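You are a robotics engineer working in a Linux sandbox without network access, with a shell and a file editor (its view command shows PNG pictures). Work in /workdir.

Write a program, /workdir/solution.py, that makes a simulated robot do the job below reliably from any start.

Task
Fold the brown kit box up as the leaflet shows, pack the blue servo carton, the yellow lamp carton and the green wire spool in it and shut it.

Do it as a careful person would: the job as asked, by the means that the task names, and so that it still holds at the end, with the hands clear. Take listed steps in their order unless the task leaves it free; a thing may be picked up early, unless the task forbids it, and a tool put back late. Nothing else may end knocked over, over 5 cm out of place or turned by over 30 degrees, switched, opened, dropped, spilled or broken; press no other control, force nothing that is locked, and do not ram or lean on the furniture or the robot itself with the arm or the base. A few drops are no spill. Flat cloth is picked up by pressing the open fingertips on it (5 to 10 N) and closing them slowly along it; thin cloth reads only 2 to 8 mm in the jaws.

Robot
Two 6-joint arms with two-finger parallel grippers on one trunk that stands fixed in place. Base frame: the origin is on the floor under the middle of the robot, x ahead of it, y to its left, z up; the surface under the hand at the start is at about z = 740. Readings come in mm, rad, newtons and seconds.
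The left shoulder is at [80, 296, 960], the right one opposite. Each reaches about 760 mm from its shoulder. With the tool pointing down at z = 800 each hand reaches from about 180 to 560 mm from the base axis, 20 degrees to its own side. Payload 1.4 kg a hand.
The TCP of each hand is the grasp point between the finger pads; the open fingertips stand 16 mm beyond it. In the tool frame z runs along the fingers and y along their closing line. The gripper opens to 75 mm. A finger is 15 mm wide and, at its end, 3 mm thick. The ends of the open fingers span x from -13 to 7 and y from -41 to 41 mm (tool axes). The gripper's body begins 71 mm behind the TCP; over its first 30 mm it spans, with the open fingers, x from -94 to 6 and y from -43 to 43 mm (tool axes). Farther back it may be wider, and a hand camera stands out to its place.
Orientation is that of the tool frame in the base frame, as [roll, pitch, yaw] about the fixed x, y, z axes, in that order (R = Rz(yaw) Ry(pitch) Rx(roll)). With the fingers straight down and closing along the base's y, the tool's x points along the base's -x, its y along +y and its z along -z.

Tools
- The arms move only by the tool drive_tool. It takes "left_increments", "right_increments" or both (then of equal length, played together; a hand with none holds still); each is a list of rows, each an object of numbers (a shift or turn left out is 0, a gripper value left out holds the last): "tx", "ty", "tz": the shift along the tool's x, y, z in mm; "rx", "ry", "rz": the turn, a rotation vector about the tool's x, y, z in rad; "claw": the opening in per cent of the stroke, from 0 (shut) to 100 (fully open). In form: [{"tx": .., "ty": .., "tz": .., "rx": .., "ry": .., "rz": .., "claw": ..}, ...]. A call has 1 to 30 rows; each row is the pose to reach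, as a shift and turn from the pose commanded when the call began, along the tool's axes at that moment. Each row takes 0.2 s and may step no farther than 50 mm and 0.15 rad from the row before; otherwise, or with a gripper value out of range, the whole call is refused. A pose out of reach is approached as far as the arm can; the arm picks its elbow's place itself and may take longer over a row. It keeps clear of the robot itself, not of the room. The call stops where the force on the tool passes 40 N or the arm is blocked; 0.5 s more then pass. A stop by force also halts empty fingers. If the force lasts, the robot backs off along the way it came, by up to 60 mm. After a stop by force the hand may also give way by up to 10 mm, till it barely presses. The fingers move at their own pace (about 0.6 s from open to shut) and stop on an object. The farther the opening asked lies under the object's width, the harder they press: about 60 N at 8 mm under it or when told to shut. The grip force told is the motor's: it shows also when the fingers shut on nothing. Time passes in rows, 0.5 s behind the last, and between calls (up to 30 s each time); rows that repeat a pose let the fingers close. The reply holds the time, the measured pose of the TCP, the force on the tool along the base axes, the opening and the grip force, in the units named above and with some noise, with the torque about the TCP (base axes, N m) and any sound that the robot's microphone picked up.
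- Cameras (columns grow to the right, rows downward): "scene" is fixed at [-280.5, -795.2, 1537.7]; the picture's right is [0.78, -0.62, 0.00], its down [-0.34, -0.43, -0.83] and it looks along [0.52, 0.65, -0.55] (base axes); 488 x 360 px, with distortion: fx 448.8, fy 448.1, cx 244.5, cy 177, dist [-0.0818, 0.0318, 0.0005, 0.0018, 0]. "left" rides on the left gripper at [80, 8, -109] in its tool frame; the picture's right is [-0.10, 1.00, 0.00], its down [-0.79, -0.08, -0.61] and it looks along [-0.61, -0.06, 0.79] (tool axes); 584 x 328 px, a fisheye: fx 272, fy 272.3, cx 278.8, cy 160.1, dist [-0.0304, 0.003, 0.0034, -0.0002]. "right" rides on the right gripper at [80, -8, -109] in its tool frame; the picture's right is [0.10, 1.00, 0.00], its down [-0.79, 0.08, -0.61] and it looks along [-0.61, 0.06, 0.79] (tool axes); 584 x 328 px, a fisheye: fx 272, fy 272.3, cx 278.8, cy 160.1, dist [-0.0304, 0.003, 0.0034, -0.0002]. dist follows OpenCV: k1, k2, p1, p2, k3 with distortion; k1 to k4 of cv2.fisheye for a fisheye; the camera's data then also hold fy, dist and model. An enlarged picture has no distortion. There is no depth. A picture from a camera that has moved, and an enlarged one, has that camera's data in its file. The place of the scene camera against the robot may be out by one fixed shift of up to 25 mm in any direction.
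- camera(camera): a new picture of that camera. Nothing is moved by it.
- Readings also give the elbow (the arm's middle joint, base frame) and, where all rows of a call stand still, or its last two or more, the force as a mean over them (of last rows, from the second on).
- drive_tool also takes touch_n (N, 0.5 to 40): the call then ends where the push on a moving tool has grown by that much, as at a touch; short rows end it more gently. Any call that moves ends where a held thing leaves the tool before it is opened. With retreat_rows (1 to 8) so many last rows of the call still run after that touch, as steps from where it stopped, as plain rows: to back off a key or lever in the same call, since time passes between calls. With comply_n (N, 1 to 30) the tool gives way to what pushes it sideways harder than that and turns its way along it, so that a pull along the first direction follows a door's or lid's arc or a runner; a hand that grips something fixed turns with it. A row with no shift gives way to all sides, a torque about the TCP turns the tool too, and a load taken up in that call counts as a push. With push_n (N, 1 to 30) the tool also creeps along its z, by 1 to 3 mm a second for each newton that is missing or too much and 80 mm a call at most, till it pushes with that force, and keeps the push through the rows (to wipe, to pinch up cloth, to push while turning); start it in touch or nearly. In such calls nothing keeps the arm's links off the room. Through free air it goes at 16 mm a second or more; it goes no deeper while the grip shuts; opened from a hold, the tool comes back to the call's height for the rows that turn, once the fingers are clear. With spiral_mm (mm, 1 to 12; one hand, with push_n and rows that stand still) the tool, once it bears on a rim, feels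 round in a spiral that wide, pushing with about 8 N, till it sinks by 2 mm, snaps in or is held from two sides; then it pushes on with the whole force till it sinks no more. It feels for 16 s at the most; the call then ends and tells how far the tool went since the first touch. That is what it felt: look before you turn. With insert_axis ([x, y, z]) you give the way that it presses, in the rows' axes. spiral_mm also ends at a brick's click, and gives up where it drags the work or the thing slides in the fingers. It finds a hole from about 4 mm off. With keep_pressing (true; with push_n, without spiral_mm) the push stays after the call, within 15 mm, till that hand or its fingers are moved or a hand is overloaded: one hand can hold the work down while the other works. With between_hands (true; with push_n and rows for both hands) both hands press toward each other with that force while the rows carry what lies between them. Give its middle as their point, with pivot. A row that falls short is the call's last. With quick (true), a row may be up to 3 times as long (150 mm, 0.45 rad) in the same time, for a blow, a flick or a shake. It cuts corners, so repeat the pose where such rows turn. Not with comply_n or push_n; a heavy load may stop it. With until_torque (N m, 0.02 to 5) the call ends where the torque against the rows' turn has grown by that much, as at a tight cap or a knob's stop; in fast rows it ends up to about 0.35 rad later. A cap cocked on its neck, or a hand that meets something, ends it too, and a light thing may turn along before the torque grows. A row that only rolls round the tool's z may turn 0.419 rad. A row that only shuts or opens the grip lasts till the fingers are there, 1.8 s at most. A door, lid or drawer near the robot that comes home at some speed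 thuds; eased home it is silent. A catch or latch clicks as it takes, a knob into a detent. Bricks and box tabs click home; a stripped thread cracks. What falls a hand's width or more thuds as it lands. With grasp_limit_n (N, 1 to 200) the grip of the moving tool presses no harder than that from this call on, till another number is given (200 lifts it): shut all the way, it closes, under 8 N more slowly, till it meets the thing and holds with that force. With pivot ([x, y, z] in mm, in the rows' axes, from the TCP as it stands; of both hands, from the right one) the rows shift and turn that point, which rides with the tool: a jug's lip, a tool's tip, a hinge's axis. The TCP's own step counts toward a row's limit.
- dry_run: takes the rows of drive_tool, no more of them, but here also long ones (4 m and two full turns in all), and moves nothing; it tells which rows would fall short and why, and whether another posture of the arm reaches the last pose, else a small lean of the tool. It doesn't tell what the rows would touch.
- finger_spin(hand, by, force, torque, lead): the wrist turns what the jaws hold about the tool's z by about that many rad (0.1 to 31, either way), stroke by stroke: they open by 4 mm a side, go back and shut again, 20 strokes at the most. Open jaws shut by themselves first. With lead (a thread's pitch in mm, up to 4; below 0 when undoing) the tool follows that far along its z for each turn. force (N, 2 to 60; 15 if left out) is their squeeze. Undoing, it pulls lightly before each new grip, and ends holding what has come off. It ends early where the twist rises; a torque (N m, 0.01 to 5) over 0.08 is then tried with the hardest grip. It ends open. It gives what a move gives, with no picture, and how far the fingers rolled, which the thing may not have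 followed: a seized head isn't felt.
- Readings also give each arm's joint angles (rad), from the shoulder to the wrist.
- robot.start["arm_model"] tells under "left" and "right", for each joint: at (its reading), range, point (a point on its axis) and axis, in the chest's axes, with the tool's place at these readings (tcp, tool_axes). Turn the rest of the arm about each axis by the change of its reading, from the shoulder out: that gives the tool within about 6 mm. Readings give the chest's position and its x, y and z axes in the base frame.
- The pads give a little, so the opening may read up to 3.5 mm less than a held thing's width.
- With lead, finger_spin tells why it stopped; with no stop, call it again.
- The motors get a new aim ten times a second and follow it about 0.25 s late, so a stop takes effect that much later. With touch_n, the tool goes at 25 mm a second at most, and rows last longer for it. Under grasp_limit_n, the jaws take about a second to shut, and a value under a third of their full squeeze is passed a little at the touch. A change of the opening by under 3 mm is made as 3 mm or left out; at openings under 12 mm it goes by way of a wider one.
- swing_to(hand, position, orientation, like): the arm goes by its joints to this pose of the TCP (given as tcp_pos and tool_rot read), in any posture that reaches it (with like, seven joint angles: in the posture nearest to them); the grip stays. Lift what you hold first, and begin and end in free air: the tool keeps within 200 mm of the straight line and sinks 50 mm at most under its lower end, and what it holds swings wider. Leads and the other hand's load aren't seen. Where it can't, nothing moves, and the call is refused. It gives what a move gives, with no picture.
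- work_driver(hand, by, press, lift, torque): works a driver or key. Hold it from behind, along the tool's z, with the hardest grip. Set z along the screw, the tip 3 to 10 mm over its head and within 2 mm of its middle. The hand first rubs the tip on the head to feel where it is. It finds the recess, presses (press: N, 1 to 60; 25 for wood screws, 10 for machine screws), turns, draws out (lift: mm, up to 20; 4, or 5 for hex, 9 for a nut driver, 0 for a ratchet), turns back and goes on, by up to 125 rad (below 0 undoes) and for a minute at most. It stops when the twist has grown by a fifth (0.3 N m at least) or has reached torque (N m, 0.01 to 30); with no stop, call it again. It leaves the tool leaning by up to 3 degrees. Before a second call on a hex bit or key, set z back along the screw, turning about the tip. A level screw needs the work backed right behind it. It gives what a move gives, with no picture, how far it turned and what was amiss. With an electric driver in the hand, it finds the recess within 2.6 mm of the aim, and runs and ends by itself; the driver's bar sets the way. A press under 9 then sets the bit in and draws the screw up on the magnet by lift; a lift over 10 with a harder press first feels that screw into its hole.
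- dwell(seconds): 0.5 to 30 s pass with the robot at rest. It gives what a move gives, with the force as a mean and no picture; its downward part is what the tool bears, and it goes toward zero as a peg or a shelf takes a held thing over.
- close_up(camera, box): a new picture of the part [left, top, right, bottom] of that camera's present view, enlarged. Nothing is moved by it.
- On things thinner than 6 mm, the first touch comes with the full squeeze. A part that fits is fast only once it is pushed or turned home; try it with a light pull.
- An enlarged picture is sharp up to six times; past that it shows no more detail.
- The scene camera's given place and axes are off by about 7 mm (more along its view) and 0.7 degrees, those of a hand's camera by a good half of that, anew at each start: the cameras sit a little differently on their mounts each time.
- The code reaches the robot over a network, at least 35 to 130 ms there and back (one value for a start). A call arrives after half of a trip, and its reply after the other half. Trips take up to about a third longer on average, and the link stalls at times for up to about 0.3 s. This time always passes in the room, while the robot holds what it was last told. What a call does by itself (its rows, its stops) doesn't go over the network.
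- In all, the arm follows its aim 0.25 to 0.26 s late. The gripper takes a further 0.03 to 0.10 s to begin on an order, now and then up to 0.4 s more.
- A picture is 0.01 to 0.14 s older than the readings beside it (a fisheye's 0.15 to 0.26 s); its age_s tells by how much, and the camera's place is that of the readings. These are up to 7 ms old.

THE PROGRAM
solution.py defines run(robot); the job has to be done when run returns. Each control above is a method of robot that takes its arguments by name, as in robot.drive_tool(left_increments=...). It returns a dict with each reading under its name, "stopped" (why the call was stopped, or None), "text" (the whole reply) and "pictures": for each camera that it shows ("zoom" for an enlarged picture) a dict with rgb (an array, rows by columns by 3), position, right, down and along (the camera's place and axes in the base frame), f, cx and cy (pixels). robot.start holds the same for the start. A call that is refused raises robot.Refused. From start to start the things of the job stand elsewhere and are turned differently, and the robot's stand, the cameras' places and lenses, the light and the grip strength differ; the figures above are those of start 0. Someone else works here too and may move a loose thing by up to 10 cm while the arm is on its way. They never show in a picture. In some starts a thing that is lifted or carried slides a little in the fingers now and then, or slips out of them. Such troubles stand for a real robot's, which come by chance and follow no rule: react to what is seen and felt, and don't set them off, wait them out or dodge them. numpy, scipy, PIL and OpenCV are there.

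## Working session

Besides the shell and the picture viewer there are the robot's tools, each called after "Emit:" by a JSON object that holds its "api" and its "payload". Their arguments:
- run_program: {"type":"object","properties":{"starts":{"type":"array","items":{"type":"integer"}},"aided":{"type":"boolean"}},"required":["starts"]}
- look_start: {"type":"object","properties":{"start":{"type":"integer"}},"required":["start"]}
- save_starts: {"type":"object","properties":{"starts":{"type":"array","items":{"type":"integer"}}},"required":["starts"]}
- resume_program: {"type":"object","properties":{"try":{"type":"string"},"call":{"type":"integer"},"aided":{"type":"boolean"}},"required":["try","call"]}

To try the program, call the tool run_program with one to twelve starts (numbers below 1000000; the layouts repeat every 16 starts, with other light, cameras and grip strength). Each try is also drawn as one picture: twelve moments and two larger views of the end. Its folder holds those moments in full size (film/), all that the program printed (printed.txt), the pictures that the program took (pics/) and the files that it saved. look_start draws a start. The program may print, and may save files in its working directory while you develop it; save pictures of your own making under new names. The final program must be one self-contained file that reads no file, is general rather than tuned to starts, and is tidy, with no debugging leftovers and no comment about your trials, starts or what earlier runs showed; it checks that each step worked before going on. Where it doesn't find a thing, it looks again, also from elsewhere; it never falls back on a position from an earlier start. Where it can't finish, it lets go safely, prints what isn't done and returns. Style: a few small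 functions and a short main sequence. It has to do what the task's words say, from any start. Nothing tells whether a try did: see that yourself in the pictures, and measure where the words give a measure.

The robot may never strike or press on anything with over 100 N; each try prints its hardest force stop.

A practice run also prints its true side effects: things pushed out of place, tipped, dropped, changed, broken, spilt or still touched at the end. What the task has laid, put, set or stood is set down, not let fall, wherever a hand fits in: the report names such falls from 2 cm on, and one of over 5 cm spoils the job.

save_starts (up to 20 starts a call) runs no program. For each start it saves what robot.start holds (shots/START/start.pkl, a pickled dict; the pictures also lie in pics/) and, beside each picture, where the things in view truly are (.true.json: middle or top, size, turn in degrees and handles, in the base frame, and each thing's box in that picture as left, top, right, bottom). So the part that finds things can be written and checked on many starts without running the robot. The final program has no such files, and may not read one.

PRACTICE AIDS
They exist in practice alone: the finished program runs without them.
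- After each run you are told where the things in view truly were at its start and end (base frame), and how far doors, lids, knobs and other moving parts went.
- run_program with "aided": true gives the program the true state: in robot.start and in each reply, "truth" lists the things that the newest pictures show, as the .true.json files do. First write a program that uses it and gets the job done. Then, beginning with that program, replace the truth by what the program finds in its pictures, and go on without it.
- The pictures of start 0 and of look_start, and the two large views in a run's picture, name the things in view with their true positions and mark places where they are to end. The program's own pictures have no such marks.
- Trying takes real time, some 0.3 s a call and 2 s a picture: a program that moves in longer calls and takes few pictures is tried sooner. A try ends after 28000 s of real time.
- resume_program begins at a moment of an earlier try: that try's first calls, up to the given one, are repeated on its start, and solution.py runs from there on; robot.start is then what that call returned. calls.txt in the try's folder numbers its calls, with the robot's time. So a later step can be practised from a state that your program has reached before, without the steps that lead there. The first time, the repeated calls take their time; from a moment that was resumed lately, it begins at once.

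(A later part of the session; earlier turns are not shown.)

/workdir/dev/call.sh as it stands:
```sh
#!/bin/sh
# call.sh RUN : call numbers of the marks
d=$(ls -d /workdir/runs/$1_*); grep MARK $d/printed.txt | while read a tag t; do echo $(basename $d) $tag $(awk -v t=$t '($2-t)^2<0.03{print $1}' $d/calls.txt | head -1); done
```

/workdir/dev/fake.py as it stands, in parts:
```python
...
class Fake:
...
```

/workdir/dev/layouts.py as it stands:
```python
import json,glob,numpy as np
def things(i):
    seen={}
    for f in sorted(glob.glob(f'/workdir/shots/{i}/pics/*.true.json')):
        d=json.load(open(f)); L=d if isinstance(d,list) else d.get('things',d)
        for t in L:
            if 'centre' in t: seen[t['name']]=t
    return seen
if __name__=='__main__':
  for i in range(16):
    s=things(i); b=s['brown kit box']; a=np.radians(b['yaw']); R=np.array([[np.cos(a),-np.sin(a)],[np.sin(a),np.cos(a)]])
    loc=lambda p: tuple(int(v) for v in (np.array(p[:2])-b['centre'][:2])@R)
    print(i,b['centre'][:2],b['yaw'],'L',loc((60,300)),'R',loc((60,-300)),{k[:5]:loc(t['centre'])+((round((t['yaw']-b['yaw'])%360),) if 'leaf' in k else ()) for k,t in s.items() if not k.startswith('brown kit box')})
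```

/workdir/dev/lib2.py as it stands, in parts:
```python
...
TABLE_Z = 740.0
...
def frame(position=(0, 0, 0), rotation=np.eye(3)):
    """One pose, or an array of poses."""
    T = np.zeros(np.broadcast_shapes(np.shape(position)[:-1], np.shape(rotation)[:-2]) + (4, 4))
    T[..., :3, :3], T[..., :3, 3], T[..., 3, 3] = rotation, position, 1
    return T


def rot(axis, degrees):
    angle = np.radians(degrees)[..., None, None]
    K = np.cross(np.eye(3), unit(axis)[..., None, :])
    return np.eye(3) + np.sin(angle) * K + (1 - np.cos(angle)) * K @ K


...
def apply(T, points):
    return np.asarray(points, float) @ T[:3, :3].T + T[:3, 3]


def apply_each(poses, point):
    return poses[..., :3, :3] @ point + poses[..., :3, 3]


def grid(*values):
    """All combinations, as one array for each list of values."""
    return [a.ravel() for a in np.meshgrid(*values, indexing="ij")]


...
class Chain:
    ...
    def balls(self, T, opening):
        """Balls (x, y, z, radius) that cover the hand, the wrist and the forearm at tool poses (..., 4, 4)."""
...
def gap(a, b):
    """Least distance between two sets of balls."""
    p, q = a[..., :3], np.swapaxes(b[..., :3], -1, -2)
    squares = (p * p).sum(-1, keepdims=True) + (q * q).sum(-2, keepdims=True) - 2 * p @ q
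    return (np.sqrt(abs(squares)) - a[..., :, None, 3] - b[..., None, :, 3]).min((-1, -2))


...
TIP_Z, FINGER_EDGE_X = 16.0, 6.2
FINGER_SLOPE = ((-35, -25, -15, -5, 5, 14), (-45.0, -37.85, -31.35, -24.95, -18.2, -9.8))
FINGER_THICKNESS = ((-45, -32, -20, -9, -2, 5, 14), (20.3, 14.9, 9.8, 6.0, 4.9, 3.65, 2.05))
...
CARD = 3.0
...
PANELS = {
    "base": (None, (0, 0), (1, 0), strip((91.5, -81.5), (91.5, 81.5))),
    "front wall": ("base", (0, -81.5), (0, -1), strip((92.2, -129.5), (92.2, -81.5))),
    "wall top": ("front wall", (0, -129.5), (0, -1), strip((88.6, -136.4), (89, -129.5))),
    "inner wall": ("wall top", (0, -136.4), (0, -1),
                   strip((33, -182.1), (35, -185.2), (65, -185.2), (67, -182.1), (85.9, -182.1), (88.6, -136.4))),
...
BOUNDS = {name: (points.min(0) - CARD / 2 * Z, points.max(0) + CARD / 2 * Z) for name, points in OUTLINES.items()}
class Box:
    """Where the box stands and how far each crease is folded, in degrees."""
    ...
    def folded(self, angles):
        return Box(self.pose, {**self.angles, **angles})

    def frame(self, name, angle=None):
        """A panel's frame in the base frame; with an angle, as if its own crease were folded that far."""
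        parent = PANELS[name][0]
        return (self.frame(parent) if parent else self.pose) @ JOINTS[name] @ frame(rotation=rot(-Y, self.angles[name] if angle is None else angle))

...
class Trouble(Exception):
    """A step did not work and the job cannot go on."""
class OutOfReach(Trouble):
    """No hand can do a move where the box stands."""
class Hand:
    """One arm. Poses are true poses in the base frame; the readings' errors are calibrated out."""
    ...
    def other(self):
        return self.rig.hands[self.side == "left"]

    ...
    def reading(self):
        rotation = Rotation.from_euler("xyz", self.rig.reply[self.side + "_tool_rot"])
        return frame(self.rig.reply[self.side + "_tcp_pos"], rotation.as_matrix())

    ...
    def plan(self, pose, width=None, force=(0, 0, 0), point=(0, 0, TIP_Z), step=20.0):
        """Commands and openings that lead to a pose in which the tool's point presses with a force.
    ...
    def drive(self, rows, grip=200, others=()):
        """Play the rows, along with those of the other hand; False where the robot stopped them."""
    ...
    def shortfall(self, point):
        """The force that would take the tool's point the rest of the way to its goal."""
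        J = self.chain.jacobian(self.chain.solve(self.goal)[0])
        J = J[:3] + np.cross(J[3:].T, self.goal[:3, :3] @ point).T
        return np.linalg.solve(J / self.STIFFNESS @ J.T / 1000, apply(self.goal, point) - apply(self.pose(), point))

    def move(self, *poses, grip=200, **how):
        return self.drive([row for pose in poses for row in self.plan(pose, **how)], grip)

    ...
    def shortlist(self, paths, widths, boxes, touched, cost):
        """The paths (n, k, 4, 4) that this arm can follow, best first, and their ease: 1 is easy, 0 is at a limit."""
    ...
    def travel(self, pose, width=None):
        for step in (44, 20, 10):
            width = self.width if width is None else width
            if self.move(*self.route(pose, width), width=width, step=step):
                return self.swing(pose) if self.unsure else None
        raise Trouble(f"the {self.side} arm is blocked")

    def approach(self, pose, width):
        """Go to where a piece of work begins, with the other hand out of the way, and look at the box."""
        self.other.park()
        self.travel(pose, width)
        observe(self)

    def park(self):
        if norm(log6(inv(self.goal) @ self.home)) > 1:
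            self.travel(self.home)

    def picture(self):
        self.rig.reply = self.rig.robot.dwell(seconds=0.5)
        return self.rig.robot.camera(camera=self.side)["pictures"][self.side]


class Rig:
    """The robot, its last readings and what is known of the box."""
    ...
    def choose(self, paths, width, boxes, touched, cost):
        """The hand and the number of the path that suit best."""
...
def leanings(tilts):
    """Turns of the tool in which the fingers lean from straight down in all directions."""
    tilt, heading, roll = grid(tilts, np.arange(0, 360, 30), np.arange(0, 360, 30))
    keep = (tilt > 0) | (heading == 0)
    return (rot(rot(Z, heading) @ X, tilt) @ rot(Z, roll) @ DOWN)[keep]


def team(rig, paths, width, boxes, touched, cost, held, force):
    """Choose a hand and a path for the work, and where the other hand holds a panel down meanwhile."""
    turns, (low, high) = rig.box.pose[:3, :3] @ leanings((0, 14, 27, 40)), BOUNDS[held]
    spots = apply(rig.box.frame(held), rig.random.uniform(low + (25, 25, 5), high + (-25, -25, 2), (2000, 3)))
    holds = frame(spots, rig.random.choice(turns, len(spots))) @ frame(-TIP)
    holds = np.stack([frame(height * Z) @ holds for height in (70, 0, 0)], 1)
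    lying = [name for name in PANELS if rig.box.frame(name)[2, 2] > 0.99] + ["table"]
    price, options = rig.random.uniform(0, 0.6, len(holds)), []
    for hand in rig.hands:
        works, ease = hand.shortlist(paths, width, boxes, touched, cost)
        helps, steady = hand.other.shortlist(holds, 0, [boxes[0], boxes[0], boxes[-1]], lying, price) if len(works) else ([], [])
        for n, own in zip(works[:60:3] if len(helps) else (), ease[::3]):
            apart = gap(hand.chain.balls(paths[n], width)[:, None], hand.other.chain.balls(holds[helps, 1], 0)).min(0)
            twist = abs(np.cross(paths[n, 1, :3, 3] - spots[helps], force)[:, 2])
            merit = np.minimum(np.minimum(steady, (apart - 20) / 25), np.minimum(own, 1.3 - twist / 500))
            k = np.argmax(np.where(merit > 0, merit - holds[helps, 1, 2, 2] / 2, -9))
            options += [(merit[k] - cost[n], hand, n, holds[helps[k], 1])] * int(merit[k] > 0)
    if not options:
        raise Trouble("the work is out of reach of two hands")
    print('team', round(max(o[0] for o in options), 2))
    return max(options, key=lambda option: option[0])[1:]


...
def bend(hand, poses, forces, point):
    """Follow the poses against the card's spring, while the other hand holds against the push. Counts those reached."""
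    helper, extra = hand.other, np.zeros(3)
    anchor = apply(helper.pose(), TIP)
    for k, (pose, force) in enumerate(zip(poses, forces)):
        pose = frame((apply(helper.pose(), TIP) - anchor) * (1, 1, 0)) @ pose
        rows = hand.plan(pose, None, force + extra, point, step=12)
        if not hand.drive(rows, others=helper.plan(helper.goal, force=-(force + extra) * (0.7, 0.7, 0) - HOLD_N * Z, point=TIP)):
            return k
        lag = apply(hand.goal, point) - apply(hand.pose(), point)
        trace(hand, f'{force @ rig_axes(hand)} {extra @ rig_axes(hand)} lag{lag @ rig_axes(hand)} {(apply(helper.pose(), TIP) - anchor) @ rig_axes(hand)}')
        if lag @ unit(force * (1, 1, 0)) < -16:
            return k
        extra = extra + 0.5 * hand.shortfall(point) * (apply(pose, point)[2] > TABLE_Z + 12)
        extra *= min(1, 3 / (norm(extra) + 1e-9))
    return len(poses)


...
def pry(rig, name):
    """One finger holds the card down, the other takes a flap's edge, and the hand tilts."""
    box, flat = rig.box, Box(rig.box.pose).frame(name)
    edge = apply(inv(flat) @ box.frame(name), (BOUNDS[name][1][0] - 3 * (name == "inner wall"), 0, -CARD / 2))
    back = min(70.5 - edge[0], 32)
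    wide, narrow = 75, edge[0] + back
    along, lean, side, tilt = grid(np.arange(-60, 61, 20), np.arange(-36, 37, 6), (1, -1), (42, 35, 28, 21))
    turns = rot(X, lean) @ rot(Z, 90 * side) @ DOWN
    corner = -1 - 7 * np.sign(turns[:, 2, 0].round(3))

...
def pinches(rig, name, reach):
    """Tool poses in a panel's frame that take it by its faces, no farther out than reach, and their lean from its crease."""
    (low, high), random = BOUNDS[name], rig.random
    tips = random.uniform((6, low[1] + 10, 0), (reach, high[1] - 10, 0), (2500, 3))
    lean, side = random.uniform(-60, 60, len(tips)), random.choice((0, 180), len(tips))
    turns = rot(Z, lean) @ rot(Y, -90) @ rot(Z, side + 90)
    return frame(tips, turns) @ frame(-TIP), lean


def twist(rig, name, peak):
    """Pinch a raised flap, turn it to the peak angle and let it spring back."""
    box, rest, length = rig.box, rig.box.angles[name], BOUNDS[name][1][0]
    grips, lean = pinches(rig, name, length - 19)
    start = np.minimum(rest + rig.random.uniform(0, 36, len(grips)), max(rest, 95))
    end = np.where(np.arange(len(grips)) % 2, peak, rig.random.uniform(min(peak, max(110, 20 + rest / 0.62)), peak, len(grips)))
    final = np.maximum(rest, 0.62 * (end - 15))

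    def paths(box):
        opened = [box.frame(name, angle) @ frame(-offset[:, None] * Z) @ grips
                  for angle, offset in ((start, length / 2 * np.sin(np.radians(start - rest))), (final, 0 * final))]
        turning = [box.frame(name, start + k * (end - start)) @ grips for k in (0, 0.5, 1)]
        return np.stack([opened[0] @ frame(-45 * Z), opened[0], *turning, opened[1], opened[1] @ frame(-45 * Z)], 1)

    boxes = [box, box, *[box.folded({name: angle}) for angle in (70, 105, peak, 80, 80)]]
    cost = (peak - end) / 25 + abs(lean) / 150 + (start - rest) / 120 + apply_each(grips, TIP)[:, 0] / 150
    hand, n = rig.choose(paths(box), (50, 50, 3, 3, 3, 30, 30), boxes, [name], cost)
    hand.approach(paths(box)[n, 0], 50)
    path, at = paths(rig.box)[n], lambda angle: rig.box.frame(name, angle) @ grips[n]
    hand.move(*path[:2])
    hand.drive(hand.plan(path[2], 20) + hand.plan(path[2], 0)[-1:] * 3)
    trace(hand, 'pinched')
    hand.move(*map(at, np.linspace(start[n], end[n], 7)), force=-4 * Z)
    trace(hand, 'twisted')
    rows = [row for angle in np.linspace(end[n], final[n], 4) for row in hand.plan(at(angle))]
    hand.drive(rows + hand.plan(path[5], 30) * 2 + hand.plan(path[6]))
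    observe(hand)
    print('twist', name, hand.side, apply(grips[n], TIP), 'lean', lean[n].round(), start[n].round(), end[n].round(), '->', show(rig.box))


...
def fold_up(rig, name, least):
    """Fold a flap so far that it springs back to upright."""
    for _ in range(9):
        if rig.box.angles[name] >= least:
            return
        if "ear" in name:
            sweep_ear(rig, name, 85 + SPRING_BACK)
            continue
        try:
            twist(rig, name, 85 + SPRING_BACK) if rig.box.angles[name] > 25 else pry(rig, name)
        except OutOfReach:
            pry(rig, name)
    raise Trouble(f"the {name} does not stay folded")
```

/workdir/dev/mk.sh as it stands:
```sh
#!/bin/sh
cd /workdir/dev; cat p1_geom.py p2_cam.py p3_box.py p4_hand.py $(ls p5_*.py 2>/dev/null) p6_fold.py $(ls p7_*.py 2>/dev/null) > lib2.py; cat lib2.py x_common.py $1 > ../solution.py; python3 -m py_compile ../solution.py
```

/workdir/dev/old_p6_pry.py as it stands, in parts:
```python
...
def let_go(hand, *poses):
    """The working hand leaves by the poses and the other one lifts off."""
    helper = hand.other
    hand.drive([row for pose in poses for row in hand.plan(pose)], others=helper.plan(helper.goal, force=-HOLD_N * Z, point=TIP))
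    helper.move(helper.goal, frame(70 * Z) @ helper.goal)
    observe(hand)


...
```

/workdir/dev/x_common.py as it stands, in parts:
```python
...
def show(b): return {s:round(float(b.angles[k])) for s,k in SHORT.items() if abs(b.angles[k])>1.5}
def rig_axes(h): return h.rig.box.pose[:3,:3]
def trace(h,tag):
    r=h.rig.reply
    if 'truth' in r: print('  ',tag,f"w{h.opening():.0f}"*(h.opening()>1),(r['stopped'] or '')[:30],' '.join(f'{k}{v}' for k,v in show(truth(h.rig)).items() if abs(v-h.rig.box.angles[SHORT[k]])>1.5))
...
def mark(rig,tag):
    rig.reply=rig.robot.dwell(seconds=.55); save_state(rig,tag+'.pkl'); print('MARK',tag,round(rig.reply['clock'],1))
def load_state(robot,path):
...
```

Emit:
{"api": "resume_program", "payload": {"try": "010_start2", "call": 43, "aided": true}}

```text
start 2: the program ran to its end; ended at 291 s after 120 calls; force stops 0; side effects: none; picture: runs/033_start2/film.png
truly, at the start (base frame, mm): brown kit box middle [414.0, -106.0, 741.0], turned -162.0 degrees; blue servo carton middle [397.0, 198.0, 751.0], turned -97.0 degrees; brown kit box inside top [414.0, -108.0, 743.0], turned -162.0 degrees; yellow lamp carton middle [583.0, 174.0, 750.0], turned 151.0 degrees; green wire spool middle [484.0, 276.0, 751.0], turned 77.0 degrees; brown kit box right front ear middle [271.0, -38.0, 741.0], turned to -0.0 degrees (shut 90.0, open 0.0); brown kit box right side middle [303.0, -141.0, 741.0], turned to 0.0 degrees (shut 90.0, open 0.0); brown kit box front wall middle [382.0, -5.0, 741.0], turned to -0.0 degrees (shut 90.0, open 0.0); brown kit box wall top middle [374.0, 21.0, 741.0], turned to -0.0 degrees (shut 90.0, open 0.0); brown kit box inner wall middle [366.0, 47.0, 741.0], turned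 to 0.0 degrees (shut 90.0, open 0.0); brown kit box right back ear middle [335.0, -241.0, 741.0], turned to 0.0 degrees (shut 90.0, open 0.0); brown kit box back wall middle [446.0, -207.0, 741.0], turned to -0.0 degrees (shut 90.0, open 0.0); brown kit box left front ear middle [492.0, 31.0, 741.0], turned to -0.0 degrees (shut 90.0, open 0.0); brown kit box left side middle [524.0, -71.0, 741.0], turned to 0.0 degrees (shut 90.0, open 0.0); brown kit box right lid wing middle [376.0, -338.0, 741.0], turned to 0.0 degrees (shut 90.0, open 0.0); brown kit box left back ear middle [556.0, -172.0, 741.0], turned to 0.0 degrees (shut 90.0, open 0.0)
truly, at the end (base frame, mm): brown kit box middle [382.0, -138.0, 741.0], turned -159.0 degrees; blue servo carton middle [397.0, 198.0, 751.0], turned -97.0 degrees; brown kit box inside top [382.0, -140.0, 743.0], turned -159.0 degrees; yellow lamp carton middle [583.0, 174.0, 750.0], turned 151.0 degrees; green wire spool middle [484.0, 276.0, 751.0], turned 77.0 degrees; brown kit box right front ear middle [286.0, -85.0, 772.0], turned to 78.3 degrees (shut 90.0, open 0.0); brown kit box right back ear middle [328.0, -272.0, 765.0], turned to -0.8 degrees (shut 90.0, open 0.0); brown kit box right side middle [291.0, -174.0, 765.0], turned to 75.9 degrees (shut 90.0, open 0.0); brown kit box back wall middle [420.0, -237.0, 742.0], turned to 0.1 degrees (shut 90.0, open 0.0); brown kit box front wall middle [343.0, -40.0, 742.0], turned to 0.3 degrees (shut 90.0, open 0.0); brown kit box wall top middle [334.0, -14.0, 742.0], turned to 0.1 degrees (shut 90.0, open 0.0); brown kit box inner wall middle [324.0, 11.0, 742.0], turned to 0.0 degrees (shut 90.0, open 0.0); brown kit box left back ear middle [510.0, -202.0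, 765.0], turned to -0.9 degrees (shut 90.0, open 0.0); brown kit box lid middle [456.0, -331.0, 742.0], turned to -0.1 degrees (shut 90.0, open 0.0); brown kit box right lid wing middle [359.0, -372.0, 742.0], turned to 0.2 degrees (shut 90.0, open 0.0); brown kit box left side middle [472.0, -104.0, 765.0], turned to 77.8 degrees (shut 90.0, open 0.0)
truly, parts that move: brown kit box right front ear turns from 90 (shut) to 0 (open) degrees: -0 at the start, -5.9 to 147.3 on the way, 78.3 at the end; brown kit box right side turns from 90 (shut) to 0 (open) degrees: 0 at the start, 0 to 140.8 on the way, 75.9 at the end; brown kit box front wall turns from 90 (shut) to 0 (open) degrees: -0 at the start, -0 to 0.9 on the way, 0.3 at the end; brown kit box wall top turns from 90 (shut) to 0 (open) degrees: -0 at the start, -0 to 0.1 on the way, 0.1 at the end; brown kit box inner wall turns from 90 (shut) to 0 (open) degrees: 0 at the start, 0 to 0.1 on the way, 0 at the end; brown kit box right back ear turns from 90 (shut) to 0 (open) degrees: 0 at the start, -5.9 to 0 on the way, -0.8 at the end; brown kit box back wall turns from 90 (shut) to 0 (open) degrees: -0 at the start, -1.6 to 0.3 on the way, 0.1 at the end; brown kit box left front ear turns from 90 (shut) to 0 (open) degrees: -0 at the start, -6 to 1.4 on the way, -0.8 at the end
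   squeezed w68  
   tilted w55  rs7
pry right side right along -40 lean 0 side -1 tilt 28 -> {'rs': 7}
   squeezed w67  
   tilted w44  rs33
pry right side right along -60 lean 0 side -1 tilt 28 -> {'rs': 19}
   squeezed w68  
   tilted w54  rs60
pry right side right along -20 lean 0 side -1 tilt 28 -> {'rs': 28}
   pinched w2  bw-2 rs57
   twisted w2  rs140 rfe-4 rbe-4
twist right side left [ 24.1 -17.    0. ] lean -35.0 61.0 145.0 -> {'rs': 73}
   pinched w2  
   twisted w2  rs141 rfe-6 rbe-6
twist right side left [ 22.5 -32.4   0. ] lean -33.0 73.0 145.0 -> {'rs': 78}
MARK side1 142.2
   squeezed w72  
   tilted w45  ls7
pry left side right along 0 lean 0 side -1 tilt 42 -> {'rs': 77, 'ls': 7}
   squeezed w71  
   tilted w34  ls16
pry left side right along 0 lean 0 side -1 tilt 42 -> {'rs': 77, 'ls': 16}
   squeezed w71  
   tilted w50  ls50
pry left side right along 0 lean 0 side -1 tilt 42 -> {'rs': 77, 'ls': 26}
   squeezed w70  
   tilted w42  ls64
pry left side right along 0 lean 0 side 1 tilt 42 -> {'rs': 76, 'ls': 36}
   pinched w2  ls61
   twisted w3  ls140 lfe-5 lbe-5
twist left side left [27.6 21.9  0. ] lean 43.0 64.0 145.0 -> {'rs': 76, 'ls': 73}
   pinched w2  ls84
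   twisted w3  ls141 lfe-6 lbe-6
twist left side left [27.4 37.8  0. ] lean 40.0 84.0 145.0 -> {'rs': 76, 'ls': 78}
MARK side2 261.7
team 0.83
   [0. 0. 0.] [0. 0. 0.] lag[-0.8  1.3  0.8] [0. 0. 0.]   
   [0. 0. 0.] [-0.1  0.   0.1] lag[-0.5 -0.7  0.2] [-0.1  1.   0.1]   
   [-0.4  0.2  0.1] [-0.1 -0.   0.2] lag[ 0.3 -2.1 -0.4] [-0.4  0.2  0.1]   rs84 rfe12
   [-0.5  0.7  0.1] [-0.1 -0.2  0.2] lag[-1.  -0.1 -0.2] [-0.4  0.1  0. ]   rs88 rfe35
   [-0.1  1.3  0. ] [-0.2 -0.2  0.2] lag[-1.8 -0.4 -1. ] [-0.4  0.2  0.1]   rs88 rfe69
   [ 0.7  1.6 -0.2] [-0.4 -0.2  0. ] lag[-4.5 -2.8 -2.6] [-0.1  0.2  0.2]   rs89 rfe116
   [ 1.4  1.  -0.3] [-0.7 -0.3 -0.3] lag[-4.5 -0.2 -2. ] [0.  0.  0.2]   rs83 rfe147
   [ 1.4  1.  -0.3] [-1.1 -0.3 -0.6] lag[-3.8 -0.1 -1.5] [-0.   0.3  0.2]   rs81 rfe146
right front ear left [[-0.45, -0.84, -0.3], [0.3, 0.17, -0.94], [129.05, -105.3, 34.06]] hold [55.5 55.8  5. ] -> {'rs': 76, 'rfe': 78, 'ls': 78}
MARK ear1 289.9
MARK end 291.1
```

```bash
cd /workdir/dev
./call.sh 033
cat > p6_fold.py <<'E'


# ---------------------------------------------------------------- folding

DOWN = rot(Y, 180)
TIP = np.array([-1.0, 0.0, TIP_Z])
HOLD_N = 17.0
FRONT = ("front wall", "wall top", "inner wall")


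def set_of(peak):
    """The angle that a crease springs back to."""
    return 0.62 * np.maximum(peak - 15, 0)


def low_corner(turns):
    """The tool's x of the fingertips' lower corner."""
    return -1 - 7 * np.sign(turns[..., 2, 0].round(3))


def pry(rig, name):
    """One finger holds the card down, the other takes a flap's edge, and the hand tilts."""
    box, flat, tabs = rig.box, Box(rig.box.pose).frame(name), name == "inner wall"
    edge = apply(inv(flat) @ box.frame(name), (BOUNDS[name][1][0] - 3 * tabs, 0, -CARD / 2))
    back = min(70.5 - edge[0], 32)
    wide, narrow = 75, edge[0] + back
    along, lean, side, tilt = grid(np.linspace(-1, 1, 7) * (20 if tabs else 58), np.arange(-36, 37, 6), (1, -1), (42, 35, 28, 21))
    turns = rot(X, lean) @ rot(Z, 90 * side) @ DOWN

    def tips(width):
        return np.c_[low_corner(turns), side * (width / 2 + 1.5), 0 * side + TIP_Z]

    def poses(width, slope, height=0):
        return flat @ frame((-back, 0, CARD / 2 + height) + np.multiply.outer(along, Y), rot(-Y, slope) @ turns) @ frame(-tips(width))

    hover = max(edge[2], 0) + 45
    hand, n = rig.choose(np.stack([poses(wide, -2, hover), poses(wide, -2), poses(narrow, tilt)], 1), wide,
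                         [box, box, box.folded({name: 60})], [*PANELS, "table"], abs(lean) / 70 + abs(along) / 400 + (42 - tilt) / 50)
    hand.approach(poses(wide, -2, hover)[n], wide)
    flat = Box(rig.box.pose).frame(name)
    press, grip, tip = -19 * Z, 12 if edge[2] < 1.5 else 8, tips(narrow)[n]
    between = tip * (1, 0.5 if edge[2] < 1.5 else 0.8, 1)
    rows = hand.plan(poses(wide, -2, hover)[n]) + hand.plan(poses(wide, -2, 8)[n]) + hand.plan(poses(wide, -2)[n], step=8)
    rows += hand.plan(hand.goal, force=press, point=between) + hand.plan(poses(narrow, -2)[n], narrow, press, between)
    hand.drive(rows + hand.plan(hand.goal, 0, press, between)[-1:] * 2, grip)
    trace(hand, 'squeezed')
    hand.move(poses(narrow - 4, tilt)[n], force=press, point=tip, step=35, grip=grip)
    trace(hand, 'tilted')
    rows = hand.plan(poses(wide, tilt)[n], wide, press / 4, tip)
    hand.drive(rows + hand.plan(poses(wide, tilt / 2, 25)[n]) + hand.plan(poses(wide, -2, 75)[n], step=30))
    observe(hand)
    print('pry', name, hand.side, 'along', along[n], 'lean', lean[n], 'side', side[n], 'tilt', tilt[n], '->', show(rig.box))


def pinches(rig, name, reach):
    """Tool poses in a panel's frame that take it by its faces, no farther out than reach, and their lean from its crease."""
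    (low, high), random = BOUNDS[name], rig.random
    tips = random.uniform((6, low[1] + 10, 0), (reach, high[1] - 10, 0), (2500, 3))
    lean, side = random.uniform(-60, 60, len(tips)), random.choice((0, 180), len(tips))
    turns = rot(Z, lean) @ rot(Y, -90) @ rot(Z, side + 90)
    return frame(tips, turns) @ frame(-TIP), lean


def twist(rig, name, peak):
    """Pinch a raised flap, turn it to the peak angle and let it spring back."""
    box, rest, length = rig.box, rig.box.angles[name], BOUNDS[name][1][0]
    grips, lean = pinches(rig, name, length - 19)
    start = np.minimum(rest + rig.random.uniform(0, 36, len(grips)), max(rest, 95))
    end = np.where(np.arange(len(grips)) % 2, peak, rig.random.uniform(min(peak, max(110, 20 + rest / 0.62)), peak, len(grips)))
    final = np.maximum(rest, set_of(end))

    def paths(box):
        opened = [box.frame(name, angle) @ frame(-offset[:, None] * Z) @ grips
                  for angle, offset in ((start, length / 2 * np.sin(np.radians(start - rest))), (final, 0 * final))]
        turning = [box.frame(name, start + k * (end - start)) @ grips for k in (0, 0.5, 1)]
        return np.stack([opened[0] @ frame(-45 * Z), opened[0], *turning, opened[1], opened[1] @ frame(-45 * Z)], 1)

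    boxes = [box, box, *[box.folded({name: angle}) for angle in (70, 105, peak, 80, 80)]]
    cost = (peak - end) / 25 + abs(lean) / 150 + (start - rest) / 120 + apply_each(grips, TIP)[:, 0] / 150
    hand, n = rig.choose(paths(box), (50, 50, 3, 3, 3, 30, 30), boxes, [name], cost)
    hand.approach(paths(box)[n, 0], 50)
    path, at = paths(rig.box)[n], lambda angle: rig.box.frame(name, angle) @ grips[n]
    hand.move(*path[:2])
    hand.drive(hand.plan(path[2], 20) + hand.plan(path[2], 0)[-1:] * 3)
    trace(hand, 'pinched')
    hand.move(*map(at, np.linspace(start[n], end[n], 7)), force=-4 * Z)
    trace(hand, 'twisted')
    rows = [row for angle in np.linspace(end[n], final[n], 4) for row in hand.plan(at(angle))]
    hand.drive(rows + hand.plan(path[5], 30) * 2 + hand.plan(path[6]))
    observe(hand)
    print('twist', name, hand.side, apply(grips[n], TIP), 'lean', lean[n].round(), start[n].round(), end[n].round(), '->', show(rig.box))


def leanings(tilts):
    """Turns of the tool in which the fingers lean from straight down in all directions."""
    tilt, heading, roll = grid(tilts, np.arange(0, 360, 30), np.arange(0, 360, 30))
    keep = (tilt > 0) | (heading == 0)
    return (rot(rot(Z, heading) @ X, tilt) @ rot(Z, roll) @ DOWN)[keep]


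def team(rig, paths, widths, boxes, touched, cost, area):
    """Choose a hand and a path for the work, and where in an area of the base the other hand holds it down."""
    spots = apply(rig.box.pose, rig.random.uniform((*area[0], CARD + 2), (*area[1], CARD + 2), (2000, 3)))
    holds = frame(spots, rig.random.choice(leanings((0, 12, 24, 36)), len(spots))) @ frame(-TIP)
    holds = np.stack([frame(height * Z) @ holds for height in (70, 0, 0)], 1)
    price, options = rig.random.uniform(0, 0.6, len(holds)), []
    for hand in rig.hands:
        works, ease = hand.shortlist(paths, widths, boxes, touched, cost)
        helps, steady = hand.other.shortlist(holds, 0, [boxes[0], boxes[0], boxes[-1]], ["base", "table"], price) if len(works) else ([], [])
        for n, own in zip(works[:60:3] if len(helps) else (), ease[::3]):
            apart = gap(hand.chain.balls(paths[n], np.max(widths))[:, None], hand.other.chain.balls(holds[helps, 1], 0)).min(0)
            merit = np.minimum(np.minimum(steady, (apart - 20) / 25), own)
            k = np.argmax(np.where(merit > 0, merit - 2 * holds[helps, 1, 2, 2], -9))
            options += [(merit[k] - 2 * holds[helps[k], 1, 2, 2] - cost[n], hand, n, holds[helps[k], 1])] * int(merit[k] > 0)
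    if not options:
        raise OutOfReach("the work is out of reach of two hands")
    print('team', round(max(o[0] for o in options) - 2, 2))
    return max(options, key=lambda option: option[0])[1:]


def take_places(hand, start, width, hold):
    """The other hand holds the base down, this one goes over its start and looks."""
    helper = hand.other
    if gap(hand.chain.balls(hand.goal, hand.width), helper.chain.balls(np.array([frame(70 * Z) @ hold, hold]), 0)).min() < 40:
        hand.park()
    helper.travel(frame(70 * Z) @ hold, 0)
    helper.drive(helper.plan(frame(6 * Z) @ hold) + helper.plan(frame(-2 * Z) @ hold, step=8)
                 + helper.plan(helper.goal, force=-HOLD_N * Z, point=TIP))
    hand.travel(start, width)
    observe(hand)


def bend(hand, poses, widths, forces, grip=200):
    """Follow the poses against the card's spring, while the other hand holds against the push."""
    helper, extra = hand.other, np.zeros(3)
    anchor = apply(helper.pose(), TIP)
    for pose, width, force in zip(poses, widths, forces):
        pose = frame((apply(helper.pose(), TIP) - anchor) * (1, 1, 0)) @ pose
        rows = hand.plan(pose, width, force + extra, TIP, step=15)
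        if not hand.drive(rows, grip, helper.plan(helper.goal, force=-(force + extra) * (0.7, 0.7, 0) - HOLD_N * Z, point=TIP)):
            return
        lag = apply(hand.goal, TIP) - apply(hand.pose(), TIP)
        trace(hand, f'{force @ rig_axes(hand)} {extra @ rig_axes(hand)} lag{lag @ rig_axes(hand)} {(apply(helper.pose(), TIP) - anchor) @ rig_axes(hand)}')
        extra = extra + 0.5 * hand.shortfall(TIP)
        extra *= min(1, 3 / (norm(extra) + 1e-9))


def let_go(hand, poses, width):
    """The working hand leaves by the poses and the other one lifts off."""
    helper = hand.other
    hand.drive([row for pose in poses for row in hand.plan(pose, width)], others=helper.plan(helper.goal, force=-HOLD_N * Z, point=TIP))
    helper.move(helper.goal, frame(70 * Z) @ helper.goal)
    observe(hand)


def push(rig, stages, touched, cost, area):
    """Go through stages (box, tool poses to choose from, opening, force) while the other hand holds the base.

    Gives the working hand and the poses it went through."""
    boxes, poses, widths, forces = zip(*stages)
    paths, planned = np.stack([frame(55 * Z) @ poses[0], *poses], 1), rig.box.pose
    hand, n, hold = team(rig, paths, (widths[0], *widths), (boxes[0], *boxes), touched, cost, area)
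    take_places(hand, paths[n, 0], widths[0], hold)
    path = rig.box.pose @ inv(planned) @ paths[n]
    hand.move(path[0], frame(10 * Z) @ path[1])
    bend(hand, path[1:], widths, forces, grip=25)
    print(touched[0], hand.side, (inv(rig.box.pose) @ path[1])[:3, [0, 2, 3]].T.round(2).tolist(), 'hold', apply(inv(rig.box.pose) @ hold, TIP))
    return hand, path[1:]


def touching(box, name, spot, turns):
    """Poses with these turns in which the shut fingers, their tip led toward a spot of a panel, first touch its outer face."""
    z = np.arange(TIP_Z, -45, -1.5)
    x, y = np.interp(z, *FINGER_SLOPE) + 1.8 * (z > 15), 0.95 + np.interp(z, *FINGER_THICKNESS)
    points = np.vstack([np.c_[a + 0 * z, s * b, z] for a, b in ((FINGER_EDGE_X, y), (x, y / 2 + 1.5)) for s in (1, -1)])
    panel, (low, high) = box.frame(name), BOUNDS[name]
    local = (*spot, 0) + (points - TIP) @ np.swapaxes(turns, -1, -2) @ panel[:3, :3]
    facing = ((local[..., :2] > low[:2]) & (local[..., :2] < high[:2])).all(-1)
    back = np.where(facing, local[..., 2], 0).max(-1) + CARD / 2
    return frame(apply(panel, (*spot, 0) - np.multiply.outer(back, Z)), turns) @ frame(-TIP)


def push_ear(rig, name, peak):
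    """Push an ear round with the shut fingers, so far that it springs back to square."""
    rest, turns, stages = rig.box.angles[name], rig.box.pose[:3, :3] @ leanings((0, 10, 20, 30)), []
    for angle in (rest - 20, *np.linspace(rest + 20, peak, int((peak - rest) / 25)), peak):
        box = rig.box.folded({name: angle})
        spring = box.frame(name)[:3, 2] * 0.03 * np.clip(angle - max(rest, set_of(angle)), 0, None)
        stages.append((box.folded({name: max(angle, rest)}), touching(box, name, (36, 0), turns), 0, spring))
    hand, path = push(rig, stages, [name, PANELS[name][0]], np.arccos(-turns[:, 2, 2].clip(-1, 1)) / 2, ((-60, -55), (60, 55)))
    back = [pose for pose, (box, *_) in zip(path, stages) if box.angles[name] > 55][::-1]
    let_go(hand, [*back, frame(60 * Z) @ back[-1]], 0)
    print('->', show(rig.box))


# Creases of the front wall, the wall top and the inner wall; where on the inner wall the finger pushes; the fingers'
# tilt and opening; the push toward the lid and upward.
ROLL_OVER = (((15, 14, 13), 34, 34, 0, (1, 0.7)), ((35, 18, 16), 30, 30, 0, (2, 0.7)), ((55, 22, 19), 30, 26, 0, (2.3, 0)),
             ((72, 27, 24), 30, 24, 24, (2.6, -1.4)), ((80, 35, 31), 32, 24, 46, (2.4, -2.8)), ((82, 47, 43), 34, 24, 46, (2.5, -4)),
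             ((90, 52, 47), 36, 20, 43, (4, -4)), ((90, 63, 59), 38, 12, 39, (5, -4)), ((90, 75, 72), 39, 4, 30, (6, -3)),
             ((90, 83, 82), 40, 0, 19, (6, -1)), ((90, 90, 90), 40, 0, 0, (6, 0)), ((90, 90, 90), 40, 0, 0, (6, -6)))


def roll_front(rig):
    """Push the front wall up, roll its top over the ears and squeeze the inner wall down into its slots."""
    along, lean, side = grid((-15, 0, 15), np.arange(-32, 33, 4), (1, -1))
    flat, length = Box(rig.box.pose).frame("inner wall")[:3, :3], BOUNDS["inner wall"][1][0] - 3

    def poses(box, reach, tilt, width):
        turns = flat @ rot(Y, tilt) @ rot(X, lean) @ rot(Z, 90 * side) @ DOWN
        slope = max(sum(box.angles[name] for name in FRONT), 100 - tilt)
        edges = apply(box.frame("inner wall"), np.c_[0 * along + length, along, 0 * along - CARD / 2])
        tips = edges - (length - reach) * flat @ rot(-Y, slope) @ X
        return frame(tips, turns) @ frame(-np.c_[low_corner(turns), side * (width / 2 + 3 * (slope < 170)), 0 * side + TIP_Z])

    height = apply(rig.box.frame("inner wall"), (length, 0, 0))[2] - TABLE_Z
    first = poses(rig.box, length - min(height - 4, 18), 34, 0)
    stages = [(rig.box, frame(flat @ (22, 0, 0)) @ first, 0, 0 * Z), (rig.box, first, 0, 0 * Z)]
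    for angles, reach, tilt, width, force in ROLL_OVER:
        box = rig.box.folded(dict(zip(FRONT, angles)))
        if angles[0] > rig.box.angles["front wall"] + 8:
            stages.append((box, poses(box, reach, tilt, max(width, 10 * (angles[0] == 90))), width, rig.box.pose[:3, :3] @ (0, *force)))
    hand, path = push(rig, stages, [*FRONT[::-1], "table", "right front ear", "left front ear"], abs(lean) / 80 + abs(along) / 100, ((-25, 0), (25, 55)))
    let_go(hand, [path[-1], path[-1], frame(70 * Z) @ path[-1]], 40)
    print('->', show(rig.box))


def fold_up(rig, name, least):
    """Fold a flap so far that it springs back to upright."""
    for _ in range(9):
        if rig.box.angles[name] >= least:
            return
        if "ear" in name:
            push_ear(rig, name, 147)
            continue
        try:
            twist(rig, name, 150) if rig.box.angles[name] > 25 else pry(rig, name)
        except OutOfReach:
            pry(rig, name)
    raise Trouble(f"the {name} does not stay folded")
E
cat > x14.py <<'E'
def main(robot):
    rig=load_state(robot,'033_start2/ear1.pkl')
    for n in ('right back ear','left back ear','left front ear'): fold_up(rig,n,68)
    mark(rig,'ears')
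    for _ in range(5):
        if sum(rig.box.angles[n] for n in FRONT)<24: pry(rig,'inner wall')
    mark(rig,'pried')
    roll_front(rig)
E
cat > t3.py <<'E'
from fake import *
import time
from layouts import things
globals().update({k:v for k,v in vars(S).items() if not k.startswith('__')})
S.observe=lambda h: h.picture()
S.Hand.pose=lambda h,reading=None: getattr(h,'goal',h.reading())
ob=S.bend
def bend(hand,poses,widths,forces,grip):
    print(np.c_[apply(inv(rig.box.pose),[apply(p,TIP+Y*w/2*np.sign(p[:3,1]@rig.box.pose[:3,1])) for p,w in zip(poses,widths)]),apply(inv(rig.box.pose),[apply(p,TIP-Y*w/2*np.sign(p[:3,1]@rig.box.pose[:3,1])) for p,w in zip(poses,widths)])[:,1:]].T.round()); return ob(hand,poses,widths,forces)
S.bend=bend
rb=Fake(2); rig=S.Rig(rb); rig.box=S.Box(S.frame([382,-138,740],S.rot(S.Z,-159)),{'right side':77,'left side':77})
for n in ('right front ear','right back ear','left back ear','left front ear'): push_ear(rig,n,147); rig.box.angles[n]=78
pry(rig,'inner wall'); rig.box.angles.update({'wall top':13,'inner wall':12}); roll_front(rig)
E
./mk.sh x14.py; OMP_NUM_THREADS=1 python3 t3.py 2>&1 | tail -22
```

```text
033_start2 side1 90
033_start2 side2 143
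033_start2 ear1 162
033_start2 end 163
 [  19.   24.   28.   33.   35.   32.   32.]
 [ 107.  119.  122.  110.   83.   56.   56.]
 [  19.   24.   28.   33.   35.   32.   32.]]
left back ear right [[-0.0, 1.0, -0.0], [0.0, -0.0, -1.0], [-122.49, 108.19, 35.49]] hold [ 39. -30.   5.]
-> {'rs': 77, 'rfe': 78, 'rbe': 78, 'ls': 77}
team 0.78
[[-130. -101.  -76.  -63.  -63.  -69.  -69.]
 [-104. -118. -110.  -88.  -69.  -54.  -54.]
 [  18.   25.   30.   33.   33.   32.   32.]
 [-104. -118. -110.  -88.  -69.  -54.  -54.]
 [  18.   25.   30.   33.   33.   32.   32.]]
left front ear left [[0.98, 0.03, -0.17], [-0.17, 0.3, -0.94], [-126.76, -108.92, 32.51]] hold [54.1 45.6  5. ]
-> {'rs': 77, 'rfe': 78, 'rbe': 78, 'ls': 77, 'lbe': 78}
pry inner wall right along 0.0 lean -6 side -1 tilt 42 -> {'rs': 77, 'rfe': 78, 'rbe': 78, 'ls': 77, 'lfe': 78, 'lbe': 78}
team 0.17
[[  -8.   -8.   -8.   -8.   -8.   -8.   -8.   -8.   -8.   -8.   -8.   -8.   -8.   -8.]
 [-196. -174. -167. -140. -112.  -83.  -64.  -51.  -40.  -42.  -52.  -63.  -78.  -78.]
 [   3.    3.   35.   61.   77.   79.   73.   61.   50.   34.   20.   13.   10.   10.]
 [-196. -174. -167. -140. -112. -105. -106.  -93.  -81.  -81.  -82.  -82.  -78.  -78.]
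 [   3.    3.   35.   61.   77.   69.   55.   42.   35.   26.   18.   13.   10.   10.]]
inner wall left [[1.0, -0.04, 0.06], [0.07, 0.56, -0.83], [-8.14, -204.77, 16.62]] hold [ 2.8 41.4  5. ]
-> {'wt': 13, 'iw': 12, 'rs': 77, 'rfe': 78, 'rbe': 78, 'ls': 77, 'lfe': 78, 'lbe': 78}
```

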